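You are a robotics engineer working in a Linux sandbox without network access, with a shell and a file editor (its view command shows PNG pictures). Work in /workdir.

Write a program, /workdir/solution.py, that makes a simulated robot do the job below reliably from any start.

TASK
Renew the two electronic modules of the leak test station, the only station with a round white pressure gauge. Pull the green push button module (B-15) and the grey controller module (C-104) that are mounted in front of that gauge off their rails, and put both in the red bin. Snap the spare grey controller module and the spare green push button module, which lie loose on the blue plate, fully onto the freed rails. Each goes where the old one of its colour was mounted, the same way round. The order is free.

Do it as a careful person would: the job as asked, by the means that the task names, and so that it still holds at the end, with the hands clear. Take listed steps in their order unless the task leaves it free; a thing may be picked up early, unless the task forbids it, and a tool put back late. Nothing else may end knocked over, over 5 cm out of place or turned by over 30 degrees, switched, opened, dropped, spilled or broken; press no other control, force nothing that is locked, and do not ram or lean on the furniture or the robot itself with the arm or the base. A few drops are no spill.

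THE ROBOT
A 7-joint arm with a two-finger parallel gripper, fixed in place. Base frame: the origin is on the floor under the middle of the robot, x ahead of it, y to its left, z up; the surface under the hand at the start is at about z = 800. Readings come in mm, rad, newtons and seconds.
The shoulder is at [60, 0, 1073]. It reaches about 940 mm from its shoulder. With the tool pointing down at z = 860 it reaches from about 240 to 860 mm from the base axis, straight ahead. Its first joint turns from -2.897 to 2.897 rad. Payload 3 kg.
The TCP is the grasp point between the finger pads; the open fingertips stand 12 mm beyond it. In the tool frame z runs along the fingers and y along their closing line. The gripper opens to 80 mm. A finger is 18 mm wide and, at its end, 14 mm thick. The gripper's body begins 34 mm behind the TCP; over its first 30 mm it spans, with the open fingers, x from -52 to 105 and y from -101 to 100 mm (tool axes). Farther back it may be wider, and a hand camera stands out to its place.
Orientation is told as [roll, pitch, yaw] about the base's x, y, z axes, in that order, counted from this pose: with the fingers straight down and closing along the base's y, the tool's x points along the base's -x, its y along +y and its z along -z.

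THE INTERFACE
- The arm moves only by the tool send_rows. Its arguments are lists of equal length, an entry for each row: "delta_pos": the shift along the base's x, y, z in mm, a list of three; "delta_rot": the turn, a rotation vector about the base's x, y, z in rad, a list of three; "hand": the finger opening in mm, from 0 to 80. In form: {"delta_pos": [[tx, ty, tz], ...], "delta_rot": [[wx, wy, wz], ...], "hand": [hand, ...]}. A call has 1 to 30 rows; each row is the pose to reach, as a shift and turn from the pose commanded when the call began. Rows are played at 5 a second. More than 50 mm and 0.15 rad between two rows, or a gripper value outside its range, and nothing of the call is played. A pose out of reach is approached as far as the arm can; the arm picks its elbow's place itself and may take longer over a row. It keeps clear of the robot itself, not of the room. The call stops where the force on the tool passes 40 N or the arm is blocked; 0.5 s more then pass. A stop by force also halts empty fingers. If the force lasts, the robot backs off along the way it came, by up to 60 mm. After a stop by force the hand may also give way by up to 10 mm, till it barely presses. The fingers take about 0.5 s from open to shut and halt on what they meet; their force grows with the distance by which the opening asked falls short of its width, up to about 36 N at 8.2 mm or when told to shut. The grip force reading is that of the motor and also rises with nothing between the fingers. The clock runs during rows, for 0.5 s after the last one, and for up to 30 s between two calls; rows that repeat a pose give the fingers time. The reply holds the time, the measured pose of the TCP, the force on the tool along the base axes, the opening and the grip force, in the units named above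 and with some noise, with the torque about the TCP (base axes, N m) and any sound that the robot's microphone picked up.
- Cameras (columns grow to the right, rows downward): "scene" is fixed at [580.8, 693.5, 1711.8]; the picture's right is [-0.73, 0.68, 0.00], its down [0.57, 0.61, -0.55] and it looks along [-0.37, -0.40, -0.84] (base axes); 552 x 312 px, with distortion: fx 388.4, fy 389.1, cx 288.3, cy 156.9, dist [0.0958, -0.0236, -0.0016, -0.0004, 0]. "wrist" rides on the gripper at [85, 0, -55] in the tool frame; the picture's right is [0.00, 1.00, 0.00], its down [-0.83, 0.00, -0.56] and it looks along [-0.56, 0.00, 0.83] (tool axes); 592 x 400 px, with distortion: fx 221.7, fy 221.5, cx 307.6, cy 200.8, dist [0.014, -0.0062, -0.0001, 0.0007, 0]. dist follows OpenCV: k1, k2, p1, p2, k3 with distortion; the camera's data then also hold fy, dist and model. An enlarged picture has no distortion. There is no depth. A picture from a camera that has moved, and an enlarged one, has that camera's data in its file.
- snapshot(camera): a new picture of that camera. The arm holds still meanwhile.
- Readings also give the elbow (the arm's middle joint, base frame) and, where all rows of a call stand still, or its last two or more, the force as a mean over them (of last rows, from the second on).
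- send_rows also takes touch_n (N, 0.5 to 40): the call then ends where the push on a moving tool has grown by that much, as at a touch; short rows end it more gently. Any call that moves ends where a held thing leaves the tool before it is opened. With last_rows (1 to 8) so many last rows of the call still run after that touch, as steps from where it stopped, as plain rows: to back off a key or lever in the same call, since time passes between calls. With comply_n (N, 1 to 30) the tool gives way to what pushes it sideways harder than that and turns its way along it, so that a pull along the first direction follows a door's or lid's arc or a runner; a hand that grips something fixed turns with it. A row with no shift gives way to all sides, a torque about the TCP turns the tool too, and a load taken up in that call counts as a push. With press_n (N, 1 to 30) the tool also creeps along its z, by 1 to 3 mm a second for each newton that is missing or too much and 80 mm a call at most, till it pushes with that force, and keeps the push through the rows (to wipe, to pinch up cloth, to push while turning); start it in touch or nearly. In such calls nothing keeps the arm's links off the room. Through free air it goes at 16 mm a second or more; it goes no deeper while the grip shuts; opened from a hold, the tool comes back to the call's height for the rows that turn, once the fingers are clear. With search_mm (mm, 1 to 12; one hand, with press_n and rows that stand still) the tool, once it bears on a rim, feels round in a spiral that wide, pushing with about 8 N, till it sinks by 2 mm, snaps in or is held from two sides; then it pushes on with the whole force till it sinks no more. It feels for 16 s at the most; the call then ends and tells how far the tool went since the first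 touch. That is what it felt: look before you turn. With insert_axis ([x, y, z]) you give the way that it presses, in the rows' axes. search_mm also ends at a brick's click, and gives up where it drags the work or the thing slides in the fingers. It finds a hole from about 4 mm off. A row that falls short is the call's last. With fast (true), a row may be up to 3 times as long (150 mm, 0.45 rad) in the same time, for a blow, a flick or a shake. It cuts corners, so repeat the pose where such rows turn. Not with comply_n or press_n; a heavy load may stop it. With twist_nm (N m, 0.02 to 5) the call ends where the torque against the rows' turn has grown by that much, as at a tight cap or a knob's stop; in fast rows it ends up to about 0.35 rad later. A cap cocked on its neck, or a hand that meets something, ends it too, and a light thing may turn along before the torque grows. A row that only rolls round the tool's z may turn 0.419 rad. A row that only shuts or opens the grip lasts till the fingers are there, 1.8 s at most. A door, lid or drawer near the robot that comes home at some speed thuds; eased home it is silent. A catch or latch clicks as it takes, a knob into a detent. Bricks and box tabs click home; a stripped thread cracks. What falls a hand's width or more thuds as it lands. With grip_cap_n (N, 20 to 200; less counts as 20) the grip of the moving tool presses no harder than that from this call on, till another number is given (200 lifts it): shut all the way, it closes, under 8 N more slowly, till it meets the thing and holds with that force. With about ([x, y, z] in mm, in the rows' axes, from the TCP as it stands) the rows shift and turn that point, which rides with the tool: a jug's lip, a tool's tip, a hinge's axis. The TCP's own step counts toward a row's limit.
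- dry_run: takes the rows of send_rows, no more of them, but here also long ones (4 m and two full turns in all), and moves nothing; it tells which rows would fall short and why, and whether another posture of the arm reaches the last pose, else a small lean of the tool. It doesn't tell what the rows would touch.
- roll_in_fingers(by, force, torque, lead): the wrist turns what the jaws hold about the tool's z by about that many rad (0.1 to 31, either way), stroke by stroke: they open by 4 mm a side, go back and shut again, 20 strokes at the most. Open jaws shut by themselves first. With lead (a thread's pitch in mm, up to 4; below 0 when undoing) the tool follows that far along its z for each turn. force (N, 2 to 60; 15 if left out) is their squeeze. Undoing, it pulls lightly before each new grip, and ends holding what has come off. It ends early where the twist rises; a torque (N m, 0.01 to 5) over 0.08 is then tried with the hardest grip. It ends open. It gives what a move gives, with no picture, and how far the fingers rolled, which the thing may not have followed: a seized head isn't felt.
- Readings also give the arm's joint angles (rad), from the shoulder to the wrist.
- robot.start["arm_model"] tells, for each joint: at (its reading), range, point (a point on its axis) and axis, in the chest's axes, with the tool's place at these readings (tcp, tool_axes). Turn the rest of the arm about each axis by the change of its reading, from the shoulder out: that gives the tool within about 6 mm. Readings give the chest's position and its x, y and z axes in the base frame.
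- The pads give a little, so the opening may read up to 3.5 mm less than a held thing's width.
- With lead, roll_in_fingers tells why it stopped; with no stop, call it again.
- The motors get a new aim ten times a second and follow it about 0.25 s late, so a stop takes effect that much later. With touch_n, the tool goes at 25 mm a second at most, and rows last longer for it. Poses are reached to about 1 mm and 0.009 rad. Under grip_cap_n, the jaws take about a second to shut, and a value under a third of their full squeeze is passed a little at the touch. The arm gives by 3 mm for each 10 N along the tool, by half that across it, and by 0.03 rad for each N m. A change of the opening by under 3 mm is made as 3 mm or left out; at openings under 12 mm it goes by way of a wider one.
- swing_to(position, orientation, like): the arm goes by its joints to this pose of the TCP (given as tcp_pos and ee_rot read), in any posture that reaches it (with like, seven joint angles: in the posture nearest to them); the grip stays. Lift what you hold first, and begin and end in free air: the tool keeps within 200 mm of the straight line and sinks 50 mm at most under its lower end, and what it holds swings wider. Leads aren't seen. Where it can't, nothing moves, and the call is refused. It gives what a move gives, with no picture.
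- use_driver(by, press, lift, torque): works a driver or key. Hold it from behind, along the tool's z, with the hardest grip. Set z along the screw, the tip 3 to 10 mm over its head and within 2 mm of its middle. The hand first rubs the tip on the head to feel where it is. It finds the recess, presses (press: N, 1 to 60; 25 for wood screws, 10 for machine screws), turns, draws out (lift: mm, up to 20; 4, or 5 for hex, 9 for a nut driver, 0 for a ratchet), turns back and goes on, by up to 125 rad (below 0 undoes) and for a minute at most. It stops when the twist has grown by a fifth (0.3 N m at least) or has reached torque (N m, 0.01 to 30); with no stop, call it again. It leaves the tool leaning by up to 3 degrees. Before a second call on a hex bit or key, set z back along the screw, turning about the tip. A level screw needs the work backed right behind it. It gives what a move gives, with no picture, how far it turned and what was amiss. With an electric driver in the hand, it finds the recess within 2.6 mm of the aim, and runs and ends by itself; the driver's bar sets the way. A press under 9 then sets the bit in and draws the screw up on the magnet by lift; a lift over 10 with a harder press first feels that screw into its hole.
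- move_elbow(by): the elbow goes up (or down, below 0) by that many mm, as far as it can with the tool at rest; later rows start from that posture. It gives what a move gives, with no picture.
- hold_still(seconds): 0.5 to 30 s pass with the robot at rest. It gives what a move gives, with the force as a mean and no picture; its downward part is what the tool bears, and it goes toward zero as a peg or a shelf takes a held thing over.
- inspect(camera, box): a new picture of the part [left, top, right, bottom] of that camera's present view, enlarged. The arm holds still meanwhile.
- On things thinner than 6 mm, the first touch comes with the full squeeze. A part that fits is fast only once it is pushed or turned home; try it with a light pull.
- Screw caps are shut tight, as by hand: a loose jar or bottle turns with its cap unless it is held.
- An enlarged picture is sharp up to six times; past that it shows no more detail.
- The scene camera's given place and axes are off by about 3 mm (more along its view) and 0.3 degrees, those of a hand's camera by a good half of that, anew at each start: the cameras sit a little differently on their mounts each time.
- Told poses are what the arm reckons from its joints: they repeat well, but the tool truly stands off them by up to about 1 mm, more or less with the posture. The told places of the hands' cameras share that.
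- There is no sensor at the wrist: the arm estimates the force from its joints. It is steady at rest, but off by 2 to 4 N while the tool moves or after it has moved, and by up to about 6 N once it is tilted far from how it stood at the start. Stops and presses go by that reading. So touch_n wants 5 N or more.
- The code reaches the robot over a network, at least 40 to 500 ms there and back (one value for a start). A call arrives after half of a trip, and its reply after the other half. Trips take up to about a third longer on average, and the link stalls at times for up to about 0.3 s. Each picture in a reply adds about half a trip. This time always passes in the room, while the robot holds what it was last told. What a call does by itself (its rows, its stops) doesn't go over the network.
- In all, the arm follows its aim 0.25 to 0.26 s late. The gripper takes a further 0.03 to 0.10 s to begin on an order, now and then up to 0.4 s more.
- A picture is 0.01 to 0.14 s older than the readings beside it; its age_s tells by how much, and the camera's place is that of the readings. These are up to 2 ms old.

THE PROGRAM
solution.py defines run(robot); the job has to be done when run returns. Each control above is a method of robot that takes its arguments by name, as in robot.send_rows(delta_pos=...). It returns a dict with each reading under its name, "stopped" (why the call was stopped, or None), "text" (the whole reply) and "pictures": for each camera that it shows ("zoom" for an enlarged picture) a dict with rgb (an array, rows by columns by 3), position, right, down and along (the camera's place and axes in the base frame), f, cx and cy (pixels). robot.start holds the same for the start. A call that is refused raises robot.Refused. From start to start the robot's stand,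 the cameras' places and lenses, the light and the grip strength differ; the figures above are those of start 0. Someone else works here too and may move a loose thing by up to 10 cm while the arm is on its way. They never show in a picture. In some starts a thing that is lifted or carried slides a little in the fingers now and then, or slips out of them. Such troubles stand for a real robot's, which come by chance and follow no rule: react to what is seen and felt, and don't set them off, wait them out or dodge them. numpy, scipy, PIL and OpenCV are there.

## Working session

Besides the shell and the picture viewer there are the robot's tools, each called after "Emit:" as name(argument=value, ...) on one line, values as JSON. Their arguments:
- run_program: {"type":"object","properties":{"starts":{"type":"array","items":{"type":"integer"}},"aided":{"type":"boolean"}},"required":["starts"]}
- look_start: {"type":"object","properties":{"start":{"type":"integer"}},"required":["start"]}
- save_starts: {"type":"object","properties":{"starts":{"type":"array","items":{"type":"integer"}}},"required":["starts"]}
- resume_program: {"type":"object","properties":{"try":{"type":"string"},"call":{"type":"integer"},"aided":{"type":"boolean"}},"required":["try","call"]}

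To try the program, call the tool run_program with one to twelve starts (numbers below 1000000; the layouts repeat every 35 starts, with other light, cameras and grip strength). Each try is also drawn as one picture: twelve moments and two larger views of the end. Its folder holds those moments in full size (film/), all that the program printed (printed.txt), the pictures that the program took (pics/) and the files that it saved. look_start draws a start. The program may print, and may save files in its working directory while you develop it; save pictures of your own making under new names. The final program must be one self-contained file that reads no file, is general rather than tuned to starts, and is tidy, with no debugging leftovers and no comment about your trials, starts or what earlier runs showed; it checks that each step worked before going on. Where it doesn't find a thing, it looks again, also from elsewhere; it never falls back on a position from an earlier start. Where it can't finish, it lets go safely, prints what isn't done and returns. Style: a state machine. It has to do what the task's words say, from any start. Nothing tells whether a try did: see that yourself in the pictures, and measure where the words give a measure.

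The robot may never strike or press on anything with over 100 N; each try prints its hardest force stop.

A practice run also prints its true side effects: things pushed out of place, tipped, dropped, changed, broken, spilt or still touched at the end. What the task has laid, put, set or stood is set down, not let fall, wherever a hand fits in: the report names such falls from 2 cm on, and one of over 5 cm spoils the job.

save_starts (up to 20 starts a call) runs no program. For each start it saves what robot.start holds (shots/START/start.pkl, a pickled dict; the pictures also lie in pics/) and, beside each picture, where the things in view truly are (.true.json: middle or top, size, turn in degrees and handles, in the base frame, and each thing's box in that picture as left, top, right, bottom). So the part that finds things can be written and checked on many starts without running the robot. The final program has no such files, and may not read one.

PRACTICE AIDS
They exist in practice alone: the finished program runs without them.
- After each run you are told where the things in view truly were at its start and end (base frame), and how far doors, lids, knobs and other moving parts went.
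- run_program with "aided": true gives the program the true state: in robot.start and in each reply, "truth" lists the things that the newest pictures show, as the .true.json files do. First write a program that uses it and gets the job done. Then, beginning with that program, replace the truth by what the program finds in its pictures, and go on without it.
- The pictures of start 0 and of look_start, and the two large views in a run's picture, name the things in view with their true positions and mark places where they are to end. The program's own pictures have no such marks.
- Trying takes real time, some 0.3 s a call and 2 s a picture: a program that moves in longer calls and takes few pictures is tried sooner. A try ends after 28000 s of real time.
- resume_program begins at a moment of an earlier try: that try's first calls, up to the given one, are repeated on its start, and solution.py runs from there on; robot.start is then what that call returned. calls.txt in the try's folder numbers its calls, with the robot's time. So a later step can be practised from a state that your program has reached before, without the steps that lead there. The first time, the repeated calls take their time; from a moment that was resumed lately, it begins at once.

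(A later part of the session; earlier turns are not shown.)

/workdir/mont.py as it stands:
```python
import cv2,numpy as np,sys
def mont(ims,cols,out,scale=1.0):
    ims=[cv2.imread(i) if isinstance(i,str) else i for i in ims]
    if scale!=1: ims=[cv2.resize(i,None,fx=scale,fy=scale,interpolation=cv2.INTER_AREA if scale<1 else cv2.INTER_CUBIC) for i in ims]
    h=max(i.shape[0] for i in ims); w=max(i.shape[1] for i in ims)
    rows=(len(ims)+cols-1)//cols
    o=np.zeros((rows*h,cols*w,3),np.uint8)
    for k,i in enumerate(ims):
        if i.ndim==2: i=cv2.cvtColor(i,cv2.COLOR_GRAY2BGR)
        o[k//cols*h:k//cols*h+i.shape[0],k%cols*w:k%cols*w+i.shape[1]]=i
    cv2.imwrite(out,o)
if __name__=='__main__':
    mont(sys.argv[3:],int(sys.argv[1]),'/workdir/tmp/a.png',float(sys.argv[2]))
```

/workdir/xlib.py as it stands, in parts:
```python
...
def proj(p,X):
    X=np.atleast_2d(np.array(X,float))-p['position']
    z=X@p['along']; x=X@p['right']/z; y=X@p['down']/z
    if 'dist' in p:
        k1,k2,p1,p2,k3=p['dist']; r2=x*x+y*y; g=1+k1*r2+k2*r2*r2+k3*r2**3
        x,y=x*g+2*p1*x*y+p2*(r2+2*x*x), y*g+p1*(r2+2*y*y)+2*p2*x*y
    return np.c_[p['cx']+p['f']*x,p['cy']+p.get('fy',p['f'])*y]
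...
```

View /workdir/tmp/a.png

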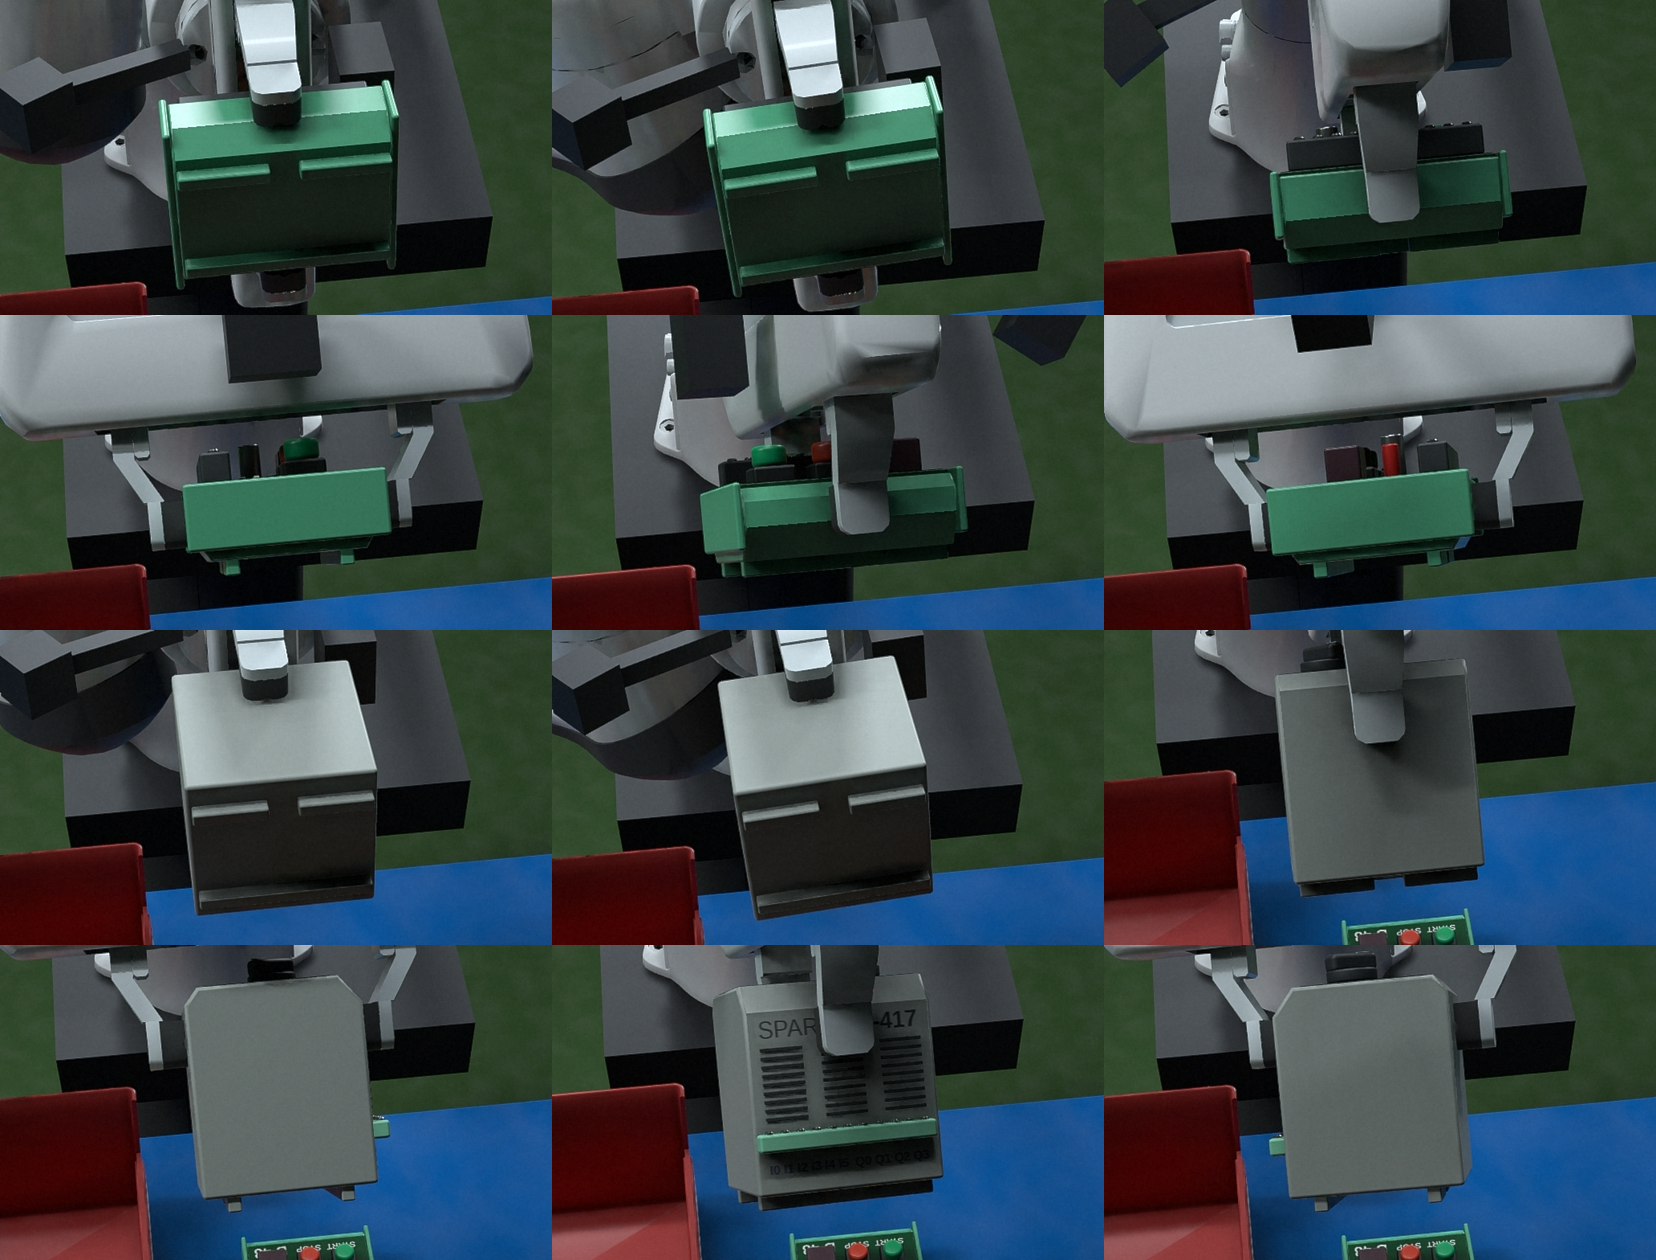

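```bash
mkdir -p /workdir/dev && cd /workdir/dev && cat > geo.py <<'E'
import numpy as np, cv2
from scipy.spatial.transform import Rotation

UP = np.array([0., 0., 1.])

def turn(vector):
    return Rotation.from_rotvec(vector).as_matrix()

class Pose:
    """A rigid placement: rotation R and position p."""
    def __init__(self, R=np.eye(3), p=(0, 0, 0)):
        self.R, self.p = np.array(R, float), np.array(p, float)
    def __matmul__(self, other):
        return Pose(self.R @ other.R, self(other.p))
    def __call__(self, points):
        return np.asarray(points, float) @ self.R.T + self.p
    @property
    def inv(self):
        return Pose(self.R.T, -self.p @ self.R)
    def shifted(self, shift):
        return Pose(self.R, self.p + shift)
    def turned(self, vector, about):
        R = turn(vector)
        return Pose(R @ self.R, R @ (self.p - about) + about)

class Prism:
    """A convex outline drawn out along one axis."""
    def __init__(self, colour, outline, axis, low, high):
        outline = np.array(outline, float); n = len(outline)
        self.colour = colour
        self.corners = np.r_[np.insert(outline, axis, low, 1), np.insert(outline, axis, high, 1)]
        side = (np.roll(outline, -1, 0) - outline)[:, ::-1] * [1, -1]
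        side *= np.sign(np.sum(side * (outline - outline.mean(0)), 1))[:, None] / np.linalg.norm(side, axis=1)[:, None]
        self.normals = np.r_[np.insert(side, axis, 0, 1), [-np.eye(3)[axis], np.eye(3)[axis]]]
        self.offsets = (self.normals @ self.corners.T).max(1)
        i = np.arange(n); j = (i + 1) % n
        self.ends = self.corners[np.r_[np.c_[i, j], np.c_[i, j] + n, np.c_[j, j + n]]]
        self.flanks = self.normals[np.r_[np.c_[i, 0 * i + n], np.c_[i, 0 * i + n + 1], np.c_[i, j]]]

def box(colour, x, y, z):
    return Prism(colour, [(x[0], y[0]), (x[1], y[0]), (x[1], y[1]), (x[0], y[1])], 2, *z)

def rod(colour, x, y, radius, z, sides=14):
    a = np.arange(sides) * 2 * np.pi / sides
    return Prism(colour, np.c_[x + radius * np.cos(a), y + radius * np.sin(a)], 2, *z)

class Shape:
    """A rigid thing made of coloured prisms."""
    def __init__(self, parts, spacing=2.0, counts=None):
        self.parts = parts
        self.colours = np.array([p.colour for p in parts], float)
        self.corners = np.concatenate([p.corners for p in parts])
        self.normals = np.concatenate([p.normals for p in parts]).astype(np.float32)
        self.offsets = np.concatenate([p.offsets for p in parts]).astype(np.float32)
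        self.firsts = np.cumsum([0] + [len(p.offsets) for p in parts[:-1]])
        self.middle = (self.corners.min(0) + self.corners.max(0)) / 2
        self.radius = np.linalg.norm(self.corners - self.middle, axis=1).max()
        ends = np.concatenate([p.ends for p in parts]); flanks = np.concatenate([p.flanks for p in parts])
        span = ends[:, 1] - ends[:, 0]; length = np.linalg.norm(span, axis=1)
        count = np.round(length / spacing).astype(int) if counts is None else counts
        self.counts = count
        edge = np.repeat(np.arange(len(ends)), count)
        share = np.concatenate([(np.arange(c) + .5) / max(c, 1) for c in count])
        self.points = ends[edge, 0] + span[edge] * share[:, None]
        self.tangents = span[edge] / length[edge, None]
        self.flanks = flanks[edge]
        self.owner = np.repeat(np.arange(len(parts)), [len(p.ends) for p in parts])[edge]

    def cast(self, origin, rays):
        """First hit of each ray: its distance in ray lengths (inf for none) and the part."""
        slope = self.normals @ rays.T.astype(np.float32)
        slope[np.abs(slope) < 1e-7] = 1e-7
        t = (self.offsets - self.normals @ origin.astype(np.float32))[:, None] / slope
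        enter = np.maximum.reduceat(np.where(slope < 0, t, -np.inf), self.firsts)
        leave = np.minimum.reduceat(np.where(slope > 0, t, np.inf), self.firsts)
        enter[(enter >= leave) | (enter <= 0)] = np.inf
        return enter.min(0), enter.argmin(0)

class View:
    """A picture with its camera."""
    def __init__(self, picture):
        self.rgb = np.asarray(picture['rgb'])
        self.pose = Pose(np.c_[picture['right'], picture['down'], picture['along']], picture['position'])
        self.f = picture['f']
        self.K = np.array([[self.f, 0, picture['cx']], [0, picture.get('fy', self.f), picture['cy']], [0, 0, 1]])
        if 'dist' in picture:
            self.rgb = cv2.undistort(self.rgb, self.K, np.array(picture['dist'], float))
        self.size = np.array(self.rgb.shape[1::-1])
        self.tone = np.log(self.rgb.astype(np.float32) + 12)
        self.cache = {}
    def project(self, points):
        local = self.pose.inv(points)
        return local[..., :2] / np.maximum(local[..., 2:], 1) * np.diag(self.K)[:2] + self.K[:2, 2]
    def rays(self, pixels):
        flat = (np.asarray(pixels, float) - self.K[:2, 2]) / np.diag(self.K)[:2]
        return np.insert(flat, 2, 1, -1) @ self.pose.R.T
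    def smooth(self, sigma):
        sigma = round(max(sigma, .7) * 2) / 2
        if sigma not in self.cache:
            self.cache[sigma] = cv2.GaussianBlur(self.tone, (0, 0), sigma)
        return self.cache[sigma]

def sample(image, pixels):
    return cv2.remap(image, pixels.astype(np.float32), None, cv2.INTER_LINEAR, borderMode=cv2.BORDER_REPLICATE)

def visible_edges(shape, pose, view, blockers=()):
    """Edge points in view: their indices, places, pixels, picture normals, mm per pixel and the colours either side."""
    eye = pose.inv(view.pose.p)
    sight = shape.points - eye
    facing = np.einsum('nij,nj->ni', shape.flanks, sight) < 0
    sharp = np.sum(shape.flanks[:, 0] * shape.flanks[:, 1], 1) < .85
    pixels = view.project(pose(shape.points))
    index = np.flatnonzero((facing[:, 0] ^ facing[:, 1] | facing[:, 0] & sharp) & np.all((pixels > 4) & (pixels < view.size - 5), 1))
    distance = np.linalg.norm(sight[index], axis=1)
    index = index[shape.cast(eye, sight[index])[0] > 1 - .5 / distance]
    for other, place in blockers:
        index = index[other.cast(place.inv(view.pose.p), sight[index] @ pose.R.T @ place.R)[0] > 1]
    points = pose(shape.points[index]); pixels = pixels[index]
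    along = view.project(points + .1 * shape.tangents[index] @ pose.R.T) - pixels
    normals = along[:, ::-1] * [1, -1] / (np.linalg.norm(along, axis=1)[:, None] + 1e-9)
    scale = view.pose.inv(points)[:, 2] / view.f
    sides = []
    for sign in (-1, 1):
        depth, part = shape.cast(eye, view.rays(pixels + sign * .6 * normals / scale[:, None]) @ pose.R)
        sides.append(np.where(np.isfinite(depth), part, -1))
    return index, points, pixels, normals, scale, np.array(sides)

def match_edges(shape, pose, view, reach, blockers=()):
    index, points, pixels, normals, scale, sides = visible_edges(shape, pose, view, blockers)
    if len(index) < 10:
        return None
    pitch = max(reach / 8 / np.median(scale), .5)
    steps = np.arange(-13, 14) * pitch
    image = view.smooth(pitch * .9)
    tangents = normals[:, ::-1] * [1, -1]
    line = pixels[:, None] + steps[None, :, None] * normals[:, None]
    profile = sum(sample(image, line + k * (.6 / scale)[:, None, None] * tangents[:, None]) for k in (-1, 0, 1)) / 3
    change = profile[:, 2:] - profile[:, :-2]; steps = steps[1:-1]
    tones = np.log(shape.colours + 12)
    expected = (tones[sides[1]] - tones[sides[0]]) * (sides.min(0) >= 0)[:, None]
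    contrast = np.linalg.norm(expected, axis=1)
    strength = np.where((contrast > .6)[:, None], np.einsum('nkc,nc->nk', change, expected / (contrast[:, None] + 1e-9)).clip(0), np.linalg.norm(change, axis=2))
    peak = np.zeros(strength.shape, bool)
    peak[:, 1:-1] = (strength[:, 1:-1] >= strength[:, :-2]) & (strength[:, 1:-1] > strength[:, 2:])
    merit = peak * np.sqrt(strength) * np.exp(-.5 * (steps / (8 * pitch)) ** 2 * 2)
    best = merit.argmax(1).clip(1, len(steps) - 2); rows = np.arange(len(best))
    a, b, c = (strength[rows, best + k] for k in (-1, 0, 1))
    offset = steps[best] + pitch * np.clip(.5 * (a - c) / (a - 2 * b + c - 1e-9), -.5, .5)
    weight = np.clip((b - .03) / .1, 0, 1) * (merit.max(1) > 0)
    return dict(index=index, points=points, pixels=pixels, normals=normals, scale=scale, offset=offset * scale, weight=weight, sides=sides)

def gradients(view, m):
    """How far each edge moves across itself, in mm, as its point moves."""
    local = view.pose.inv(m['points'])
    n = m['normals']
    return np.c_[n, -np.sum(n * local[:, :2], 1) / local[:, 2]] @ view.pose.R.T

def fit(shape, pose, views, reaches=(6, 4, 2.5, 1.5, 1, 1), free=np.eye(6), blockers=()):
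    for reach in reaches:
        about = pose(shape.middle)
        J, r, w = [], [], []
        for view in views:
            m = match_edges(shape, pose, view, reach, blockers)
            if m is None: continue
            g = gradients(view, m)
            J.append(np.c_[g, np.cross(m['points'] - about, g) / shape.radius] @ free.T); r.append(m['offset']); w.append(m['weight'])
        if not J: return pose, 0.
        J, r, w = np.concatenate(J), np.concatenate(r), np.concatenate(w)
        step = np.zeros(len(free))
        for width in (1, .7, .5, .35, .3, .3):
            robust = w / (1 + ((r - J @ step) / (width * reach)) ** 2) ** 2
            step = np.linalg.solve(J.T @ (J * robust[:, None]) + .5 * np.eye(len(free)), J.T @ (r * robust))
        move = step @ free
        pose = pose.turned(move[3:] / shape.radius, about).shifted(move[:3])
    return pose, float(np.mean(w * np.exp(-.5 * ((r - J @ step) / .4) ** 2)))

def draw(shape, pose, view, blockers=(), up=1, img=None, col=(255,0,255)):
    index, points, pixels, normals, scale, sides = visible_edges(shape, pose, view, blockers)
    if img is None: img = cv2.resize(view.rgb[:, :, ::-1], None, fx=up, fy=up, interpolation=cv2.INTER_CUBIC)
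    for u, v in np.round((pixels + .5) * up - .5).astype(int):
        img[v, u] = col
        if up > 1: img[v:v+2,u:u+2]=col
    return img
E
cat > models.py <<'E'
from geo import *
GREEN,BOARD,DARK,RED,BUTTON,PLUM,STEEL,GREY,BAND,WHITE=(60,125,85),(10,60,25),(40,40,42),(170,45,25),(25,130,65),(50,35,42),(90,90,90),(115,117,112),(25,60,85),(170,170,170)
PB=dict(ex=36.5,ey=43,ei=40.5,e0=7.5,e1=32.5,tx=35.5,t0=5,tb=28,t1=12,t2=26,lx=33,li=29.5,l1=30,bz=27,
  sx0=19,sx1=30,sy0=-35,sy1=39,sz=43,rx0=-18,rx1=-3,ry0=-33,ry1=-12,rz=44,bx=-9,bh=8.5,b1=38,br=6.8,b2=46.5,gy=23,ry=0,cx=8.7,cy=-12,cr=4.5,cz=49,dx=8.7,dy=-25,dr=3,dz=47,fx0=17.7,fx1=22,fy=39,fg=6)
def makeB(p,**k):
    g=type('P',(),p)
    return Shape([
      box(GREEN,(-g.ex,g.ex),(-g.ey,-g.ei),(g.e0,g.e1)), box(GREEN,(-g.ex,g.ex),(g.ei,g.ey),(g.e0,g.e1)),
      Prism(GREEN,[(-g.tb,g.t0),(g.tb,g.t0),(g.tx,g.t1),(g.tx,g.t2),(-g.tx,g.t2),(-g.tx,g.t1)],1,-g.ei,g.ei),
      *[Prism(GREEN,[(s*g.tx,g.t2),(s*g.lx,g.l1),(s*g.li,g.l1),(s*g.li,g.t2)],1,-g.ei,g.ei) for s in (-1,1)],
      box(BOARD,(-g.li,g.li),(-g.ei,g.ei),(g.t2,g.bz)),
      box(DARK,(g.sx0,g.sx1),(g.sy0,g.sy1),(g.bz,g.sz)), box(PLUM,(g.rx0,g.rx1),(g.ry0,g.ry1),(g.bz,g.rz)),
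      *[box(DARK,(g.bx-g.bh,g.bx+g.bh),(y-g.bh,y+g.bh),(g.bz,g.b1)) for y in (g.ry,g.gy)],
      rod(RED,g.bx,g.ry,g.br,(g.b1,g.b2)), rod(BUTTON,g.bx,g.gy,g.br,(g.b1,g.b2)),
      rod(DARK,g.cx,g.cy,g.cr,(g.bz,g.cz)), rod(RED,g.dx,g.dy,g.dr,(g.bz,g.dz)),
      box(GREEN,(-g.fx1,-g.fx0),(-g.fy,g.fy),(0,g.t0)), box(GREEN,(g.fx0,g.fx1),(-g.fy,-g.fg),(0,g.t0)), box(GREEN,(g.fx0,g.fx1),(g.fg,g.fy),(0,g.t0))],**k)
PC=dict(x=32.2,y=35,z0=5,zf=74,zb=76,tf=-26,tb=27.5,z1=81.5,ax0=14,ax1=25,ay=33,wx0=-22,wx1=-8,wy0=10,wy1=31,kx=-3.5,ky=-15,kr=10,kz=86,sx=-38,sy=32,s0=24,s1=29,fx0=17.7,fx1=22,fy=33,fg=6)
def makeC(p,**k):
    g=type('P',(),p)
    return Shape([
      Prism(GREY,[(-g.x,g.z0),(g.x,g.z0),(g.x,g.zb),(g.tb,g.z1),(g.tf,g.z1),(-g.x,g.zf)],1,-g.y,g.y),
      box(BAND,(g.ax0,g.ax1),(-g.ay,g.ay),(g.z1,g.z1+.1)), box(WHITE,(g.wx0,g.wx1),(g.wy0,g.wy1),(g.z1,g.z1+.1)),
      rod(DARK,g.kx,g.ky,g.kr,(g.z1,g.kz)), box(GREEN,(g.sx,-g.x),(-g.sy,g.sy),(g.s0,g.s1)),
      box(GREY,(-g.fx1,-g.fx0),(-g.fy,g.fy),(0,g.z0)), box(GREY,(g.fx0,g.fx1),(-g.fy,-g.fg),(0,g.z0)), box(GREY,(g.fx0,g.fx1),(g.fg,g.fy),(0,g.z0))],**k)
def hand(w):
    h=w/2; P=[box(WHITE,(-24,24),(-101,101),(-70,-32))]
    for s in(-1,1):
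        P+=[box(DARK,(-10.5,10.5),sorted((s*h,s*(h+15))),(-7.5,13)),
            Prism(WHITE,[(s*(h+5),-5),(s*(h+15),-5),(s*(h+28),-24),(s*(h+16),-24)],0,-11.5,11.5),
            box(WHITE,(-12,12),sorted((s*(h+7),s*(h+28))),(-34,-22))]
    return Shape(P)
E
cat > data.py <<'E'
import pickle,glob,sys
sys.path.insert(0,'/workdir')
from models import *
from mont import mont
def load(path):
    r=pickle.load(open(path,'rb')); v=View(list(r['pictures'].values())[0]); return r,v
NAME={'B':'push button module','C':'controller module'}
def true_pose(t,k):
    R=turn(UP*np.radians(t['yaw']+90)); c=np.array(t['centre'],float)
    return Pose(R,c-R@([0,0,24.7] if k=='B' else [-2.9,0,40.8]))
def nearest(r,k,p):
    c=[t for t in r['truth'] if t['name']==NAME[k]]
    return min(c,key=lambda t:np.linalg.norm(np.array(t['centre'])-p))
def tcp(r): return Pose(r['pose'][1],r['pose'][0])
E
cat > t1.py <<'E'
from data import *
import time
S={'B':makeB(PB),'C':makeC(PC)}
ims=[]
for n in ['08_B_spare_hover_z','03_B_old_held_z','19_C_spare_hover_z','14_C_old_held_z']:
    r,v=load(f'../runs/011_start0/{n}.pkl'); k=n[3]
    T=true_pose(nearest(r,k,r['pose'][0]),k); bl=[(hand(r['pose'][2]),tcp(r))]
    t=time.time(); P,q=fit(S[k],T,[v],blockers=bl); d=T.inv@P
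    print(n,d.p.round(1),np.degrees(Rotation.from_matrix(d.R).as_rotvec()).round(1),round(q,2),time.time()-t)
    im=draw(S[k],P,v,bl,up=2); im=draw(bl[0][0],bl[0][1],v,up=2,img=im,col=(0,255,255)); ims.append(im[:,150:1050])
mont(ims,2,'../tmp/a.png')
E
python3 t1.py
```

```text
08_B_spare_hover_z [-0.5  2.2 -0.8] [ 1.1  0.1 -0.2] 0.54 0.11393427848815918
03_B_old_held_z [-1.8 -1.4 -0.1] [-3.6  1.4  2.4] 0.47 0.07149863243103027
19_C_spare_hover_z [-0.2  2.1 -1.1] [ 0.2  0.3 -0.2] 0.63 0.047710418701171875
14_C_old_held_z [ 0.1  0.3 -0.6] [-0.4 -0.1 -0.3] 0.6 0.04228019714355469
```

View /workdir/tmp/a.png

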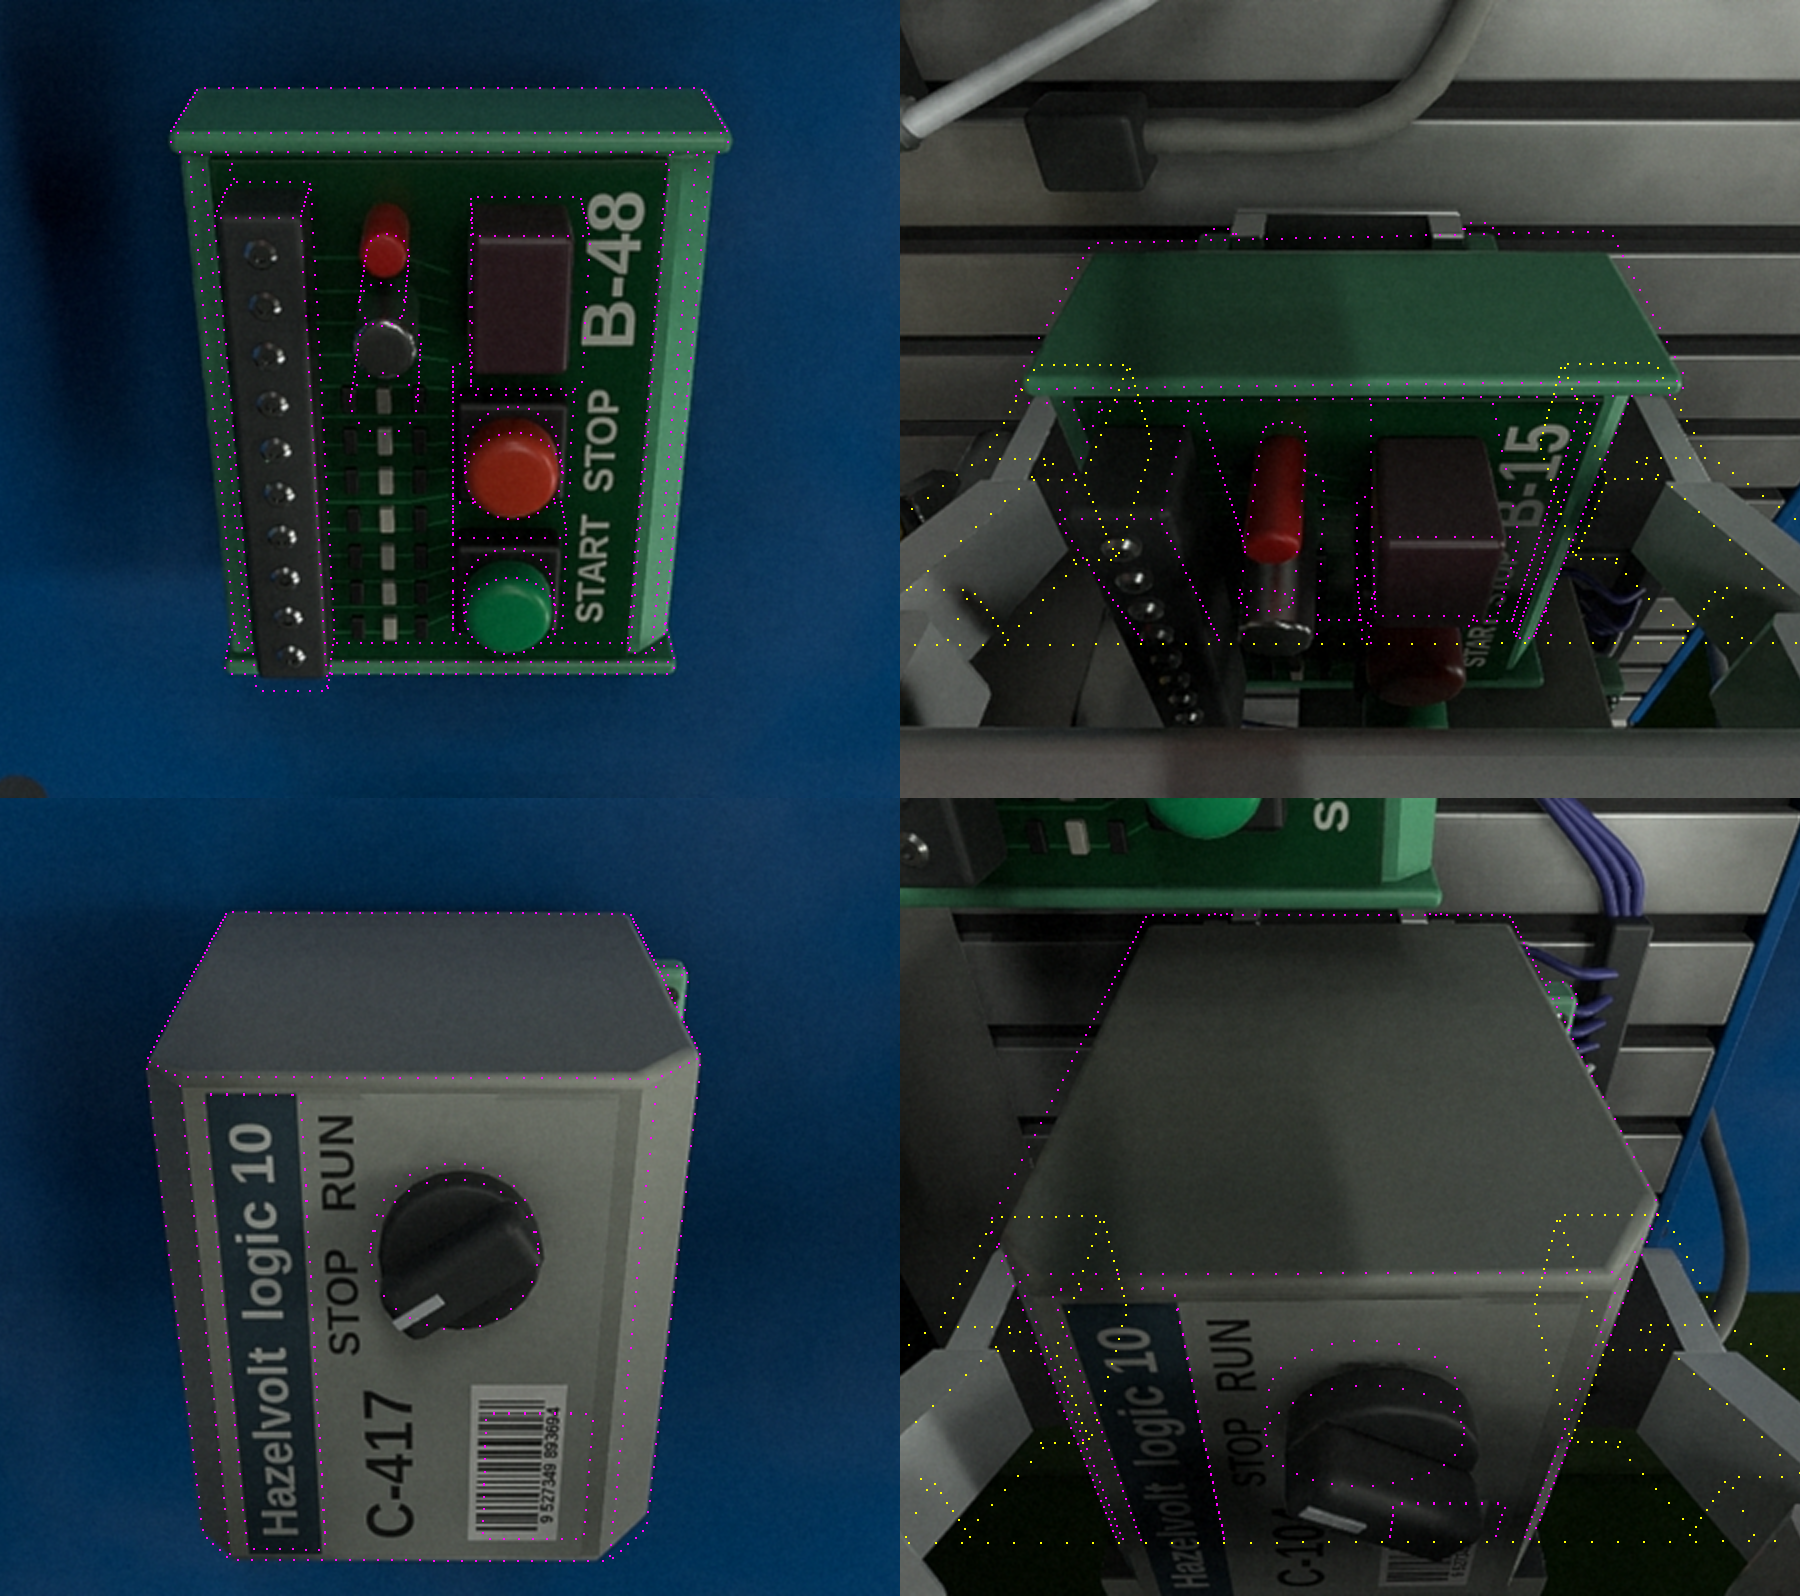

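```bash
cd /workdir/dev && python3 - <<'E'
import re
s=open('models.py').read()
s=s.replace("cx=8.7,cy=-12","cx=8.7,cy=-19").replace("dy=-25,dr=3,dz=47","dy=-29,dr=3,dz=44").replace("bh=8.5","bh=7.5").replace("rx0=-18,rx1=-3,ry0=-33,ry1=-12","rx0=-16,rx1=-3,ry0=-33,ry1=-14")
s=s.replace("wx0=-22,wx1=-8,wy0=10,wy1=31","wx0=-19,wx1=-6.5,wy0=6,wy1=31").replace("sy1=39","sy1=37")
s=s.replace("box(WHITE,(-24,24),(-101,101),(-70,-32))","box(WHITE,(-20,20),(-101,101),(-70,-36))")
open('models.py','w').write(s)
E
cat > calib.py <<'E'
from data import *
import json
k=sys.argv[1]; make={'B':makeB,'C':makeC}[k]; P=dict({'B':PB,'C':PC}[k])
items=[]
for s in (0,1,4,5,6,7,8,9,12):
    for f in sorted(glob.glob(f'../runs/011_start{s}/*_{k}_*_z.pkl')):
        if not any(t in f for t in('old_hover','spare_hover','spare_held')): continue
        r,v=load(f); items.append([f,v,true_pose(nearest(r,k,r['pose'][0]),k),[(hand(r['pose'][2]),tcp(r))],1.])
for n,p in {'B':(('c0',(692,108,876)),('c4',(450,40,800))),'C':(('c1',(669.7,200,876)),('c5',(450,180,800)))}[k]:
    r,v=load(f'../runs/005_start2/{n}.pkl'); items.append([n,v,Pose(p=p),[],4.])
inh=Pose(np.array([[0,-1,0],[-1,0,0],[0,0,-1.]]),(-8,0,24) if k=='B' else (0,0,66))
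for i in range(6):
    r,v=load(f'../runs/012_start2/{k}{i}.pkl'); T=tcp(r); items.append([f'{k}{i}',v,T@inh,[(hand(r['pose'][2]),T)],3.])
S=make(P)
for it in items:
    if it[4]==3: it[2],q=fit(S,it[2],[it[1]],(8,6,4,3),np.eye(6)[:3],it[3])
    it[2],q=fit(S,it[2],[it[1]],(3,2,1.5,1),np.eye(6)[:3] if it[4]==3 else np.eye(6),it[3])
names=[n for n in P if n not in(('ey','ry') if k=='B' else ('y',))]
for rnd,reach in enumerate((3,2.5,2,2,1.5,1.5,1,1,1)):
    S=make(P); D=[]
    for n in names:
        Q=dict(P); Q[n]+=.01; D.append((make(Q,counts=S.counts).points-S.points)/.01)
    D=np.array(D); H=np.eye(len(names))*8; b=np.zeros(len(names)); qs=[]
    for it in items:
        it[2],q=fit(S,it[2],[it[1]],(1.2,1),np.eye(6),it[3]); qs.append(q)
        m=match_edges(S,it[2],it[1],reach,it[3]); g=gradients(it[1],m)
        Jp=np.c_[g,np.cross(m['points']-it[2](S.middle),g)/50]; Jd=np.einsum('pnc,nc->np',D[:,m['index']],g@it[2].R)
        w=it[4]*m['weight']/(1+(m['offset']/(.5*reach))**2)**2
        A=Jp.T@(Jp*w[:,None])+np.eye(6); Jr=Jd-Jp@np.linalg.solve(A,Jp.T@(Jd*w[:,None]))
        H+=Jr.T@(Jr*w[:,None]); b+=Jr.T@(m['offset']*w)
    d=np.linalg.solve(H,b)
    for n,x in zip(names,d): P[n]=round(float(P[n]+x),2)
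    print(rnd,round(np.mean(qs),3),np.abs(d).max().round(2),end=' | ')
print(); print(P); json.dump(P,open(f'P{k}.json','w'))
S=make(P)
ims=[]
for it in [items[0],items[2]]+items[-8:]:
    it[2],q=fit(S,it[2],[it[1]],(1.2,1),np.eye(6),it[3]); up=2 if it[4]==3 else 1
    im=draw(S,it[2],it[1],it[3],up=up)
    c=it[1].project(it[2](S.middle))*up; x0=int(np.clip(c[0]-240,0,im.shape[1]-480)); y0=int(np.clip(c[1]-200,0,max(0,im.shape[0]-400))); ims.append(im[y0:y0+400,x0:x0+480])
mont(ims[:4]+ims[4:5]+ims[6:],3,f'../tmp/{k}.png')
E
python3 calib.py B & python3 calib.py C; wait
```

```text
Traceback (most recent call last):
  File "/workdir/dev/calib.py", line 13, in <module>
    r,v=load(f'../runs/012_start2/{k}{i}.pkl'); T=tcp(r); items.append([f'{k}{i}',v,T@inh,[(hand(r['pose'][2]),T)],3.])
                                                                                                 ~~~~~~~~~^^^
IndexError: tuple index out of range
Traceback (most recent call last):
  File "/workdir/dev/calib.py", line 13, in <module>
    r,v=load(f'../runs/012_start2/{k}{i}.pkl'); T=tcp(r); items.append([f'{k}{i}',v,T@inh,[(hand(r['pose'][2]),T)],3.])
                                                                                                 ~~~~~~~~~^^^
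IndexError: tuple index out of range
```

View /workdir/tmp/B.png

```text
The path /workdir/tmp/B.png does not exist. Please provide a valid path.
```

```bash
cd /workdir/dev && sed -i "s/items.append(\[f'{k}{i}',v,T@inh,\[(hand(r\['pose'\]\[2\]),T)\],3.\])/items.append([f'{k}{i}',v,T@inh,[(hand(70.7 if k=='B' else 64),T)],3.])/" calib.py && export OMP_NUM_THREADS=1 && (python3 calib.py B > b.txt & python3 calib.py C > c.txt; wait; cat b.txt c.txt)
```

```text
0 0.568 1.01 | 1 0.624 0.59 | 2 0.643 0.46 | 3 0.656 0.57 | 4 0.677 0.56 | 5 0.689 0.75 | 6 0.722 0.51 | 7 0.735 0.38 | 8 0.744 0.33 | 
{'ex': 36.17, 'ey': 43, 'ei': 40.22, 'e0': 8.17, 'e1': 31.94, 'tx': 35.97, 't0': 4.88, 'tb': 27.46, 't1': 12.6, 't2': 26.26, 'lx': 30.79, 'li': 28.91, 'l1': 31.46, 'bz': 31.77, 'sx0': 18.32, 'sx1': 29.38, 'sy0': -35.66, 'sy1': 35.97, 'sz': 42.65, 'rx0': -15.97, 'rx1': -2.77, 'ry0': -33.7, 'ry1': -15.24, 'rz': 45.11, 'bx': -9.29, 'bh': 7.59, 'b1': 37.97, 'br': 6.74, 'b2': 45.72, 'gy': 22.86, 'ry': 0, 'cx': 8.13, 'cy': -20.01, 'cr': 4.21, 'cz': 48.37, 'dx': 8.14, 'dy': -31.03, 'dr': 3.12, 'dz': 44.31, 'fx0': 17.4, 'fx1': 22.39, 'fy': 40.12, 'fg': 5.4}
0 0.656 1.24 | 1 0.755 0.49 | 2 0.792 0.31 | 3 0.813 0.16 | 4 0.819 0.1 | 5 0.822 0.06 | 6 0.823 0.06 | 7 0.825 0.05 | 8 0.825 0.05 | 
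{'x': 32.16, 'y': 35, 'z0': 5.77, 'zf': 72.35, 'zb': 76.47, 'tf': -24.06, 'tb': 27.49, 'z1': 82.2, 'ax0': 14.75, 'ax1': 24.81, 'ay': 33.18, 'wx0': -18.03, 'wx1': -5.68, 'wy0': 5.38, 'wy1': 31.0, 'kx': -3.92, 'ky': -14.72, 'kr': 9.49, 'kz': 86.93, 'sx': -37.89, 'sy': 32.46, 's0': 23.01, 's1': 28.72, 'fx0': 18.89, 'fx1': 23.56, 'fy': 33.21, 'fg': 5.55}
```

View /workdir/tmp/B.png

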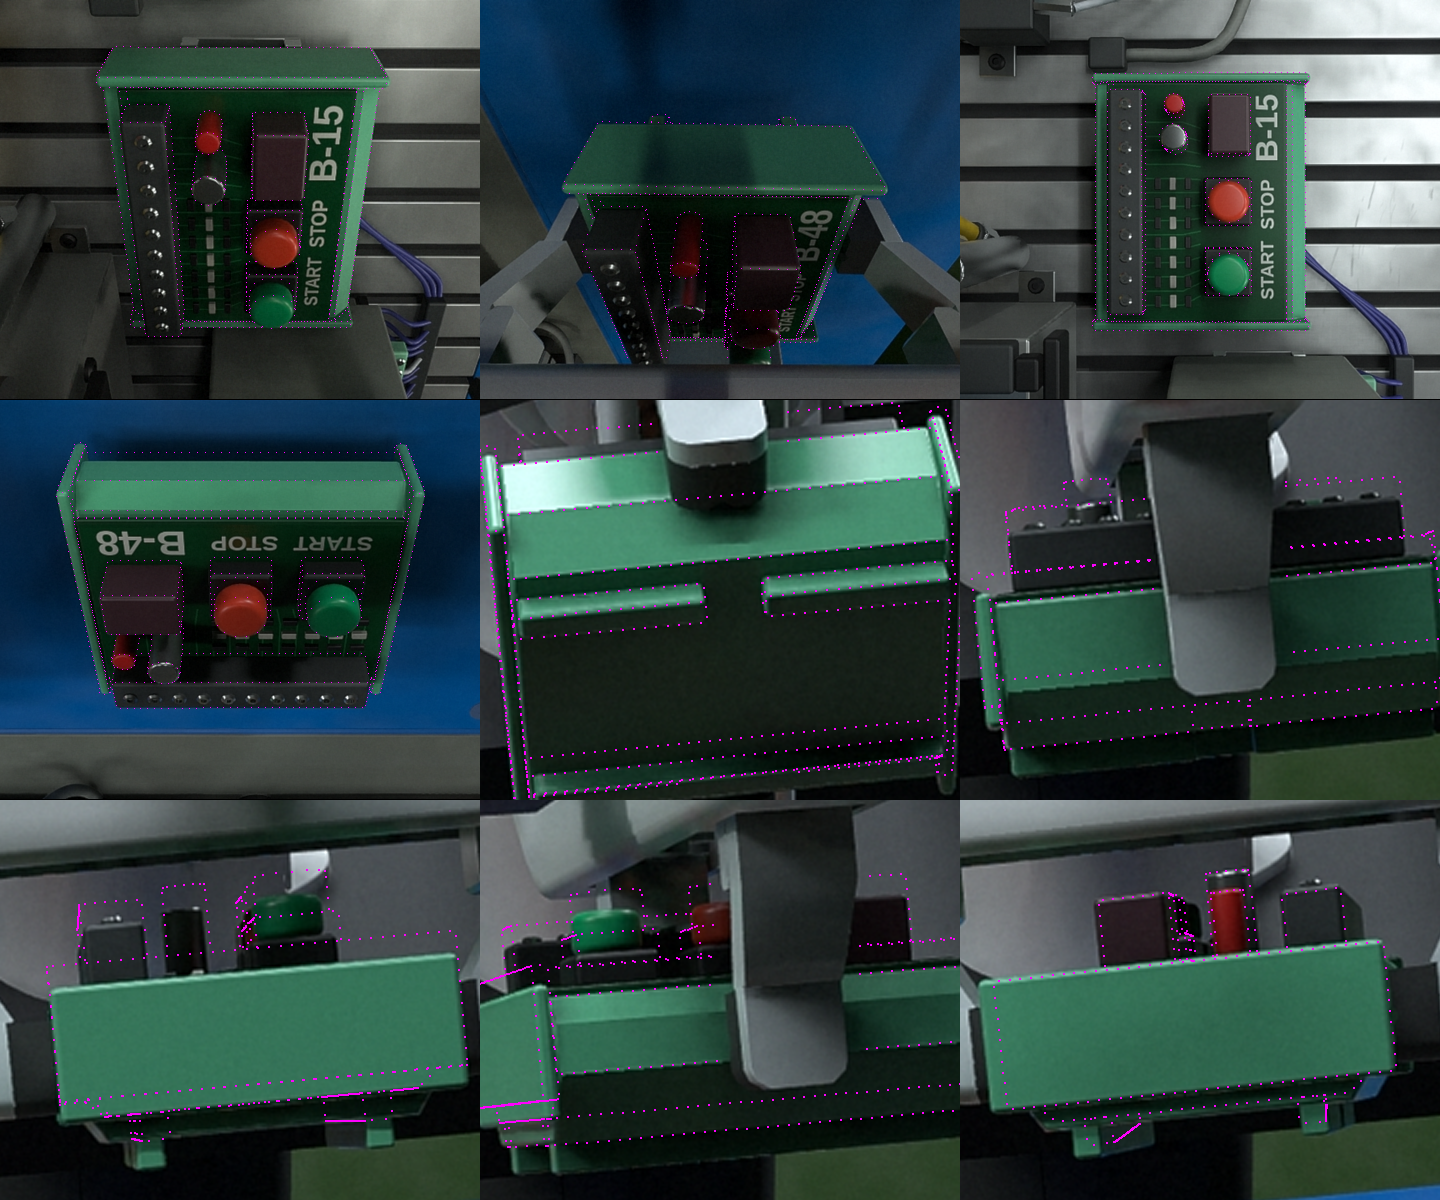

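```bash
cd /workdir/dev && python3 - <<'E'
import json
s=open('models.py').read()
PB=json.load(open('PB.json')); PC=json.load(open('PC.json'))
for n in('lx','li','l1'): PB.pop(n)
PB.update(t0=5.5,t1=15,t2=25.5,tk=28,lf=30.5,lb=33,l1=30.5,bz=31.7,bf=29,bb=31,by=39.5)
a=s.index('PB=dict'); b=s.index('def makeB'); s=s[:a]+'PB='+repr(PB)+'\n'+s[b:]
a=s.index('PC=dict'); b=s.index('def makeC'); s=s[:a]+'PC='+repr(PC)+'\n'+s[b:]
a=s.index('      Prism(GREEN,[(-g.tb'); b=s.index('      box(DARK,(g.sx0')
s=s[:a]+'''      Prism(GREEN,[(-g.tb,g.t0),(g.tb,g.t0),(g.tx,g.t1),(g.tx,g.tk),(g.lb,g.l1),(-g.lf,g.l1),(-g.tx,g.t2),(-g.tx,g.t1)],1,-g.ei,g.ei),
      box(BOARD,(-g.bf,g.bb),(-g.by,g.by),(g.l1,g.bz)),
'''+s[b:]
open('models.py','w').write(s)
s=open('calib.py').read()
s=s.replace("    if it[4]==3: it[2],q=fit(S,it[2],[it[1]],(8,6,4,3),np.eye(6)[:3],it[3])","    if it[4]==3: it[2],q=max((fit(S,it[2].shifted(it[1].pose.R@[a,b,0]),[it[1]],(3,2,1),np.eye(6)[:3],it[3]) for a in(-4,0,4) for b in(-4,0,4,8)),key=lambda t:t[1])")
s=s.replace("(3,2.5,2,2,1.5,1.5,1,1,1)","(2,2,1.5,1.5,1,1,1,1,.8,.8)")
s=s.replace("mont(ims[:4]+ims[4:5]+ims[6:],3","mont(ims[3:5]+ims[6:],3")
open('calib.py','w').write(s)
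E
export OMP_NUM_THREADS=1 && (python3 calib.py B > b.txt & python3 calib.py C > c.txt; wait; cat b.txt c.txt); cd ..; python3 - <<'E'
import cv2,numpy as np
cv2.imwrite('tmp/a.png',np.r_[cv2.imread('tmp/B.png'),cv2.imread('tmp/C.png')])
E
```

```text
0 0.727 0.84 | 1 0.778 0.48 | 2 0.801 0.16 | 3 0.808 0.19 | 4 0.812 0.15 | 5 0.816 0.22 | 6 0.818 0.23 | 7 0.821 0.13 | 8 0.822 0.08 | 9 0.822 0.08 | 
{'ex': 36.22, 'ey': 43, 'ei': 40.14, 'e0': 9.4, 'e1': 32.53, 'tx': 35.56, 't0': 5.31, 'tb': 27.98, 't1': 15.18, 't2': 26.28, 'bz': 32.56, 'sx0': 18.65, 'sx1': 29.64, 'sy0': -35.66, 'sy1': 35.99, 'sz': 43.04, 'rx0': -15.54, 'rx1': -2.37, 'ry0': -33.75, 'ry1': -15.19, 'rz': 45.47, 'bx': -8.85, 'bh': 7.62, 'b1': 38.39, 'br': 6.72, 'b2': 45.91, 'gy': 22.92, 'ry': 0, 'cx': 8.46, 'cy': -19.98, 'cr': 4.21, 'cz': 48.67, 'dx': 8.5, 'dy': -30.98, 'dr': 3.12, 'dz': 44.65, 'fx0': 18.26, 'fx1': 23.29, 'fy': 39.94, 'fg': 5.09, 'tk': 30.53, 'lf': 30.43, 'lb': 32.59, 'l1': 31.21, 'bf': 28.32, 'bb': 31.51, 'by': 40.14}
0 0.828 0.35 | 1 0.827 0.34 | 2 0.827 0.31 | 3 0.828 0.17 | 4 0.829 0.07 | 5 0.83 0.05 | 6 0.83 0.04 | 7 0.831 0.04 | 8 0.831 0.04 | 9 0.831 0.03 | 
{'x': 32.24, 'y': 35, 'z0': 5.69, 'zf': 72.4, 'zb': 76.64, 'tf': -24.07, 'tb': 27.53, 'z1': 82.37, 'ax0': 14.78, 'ax1': 24.86, 'ay': 33.28, 'wx0': -18.03, 'wx1': -5.67, 'wy0': 5.32, 'wy1': 31.01, 'kx': -3.9, 'ky': -14.86, 'kr': 9.51, 'kz': 87.22, 'sx': -38.02, 'sy': 32.2, 's0': 21.92, 's1': 28.95, 'fx0': 18.99, 'fx1': 23.69, 'fy': 33.17, 'fg': 5.58}
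```

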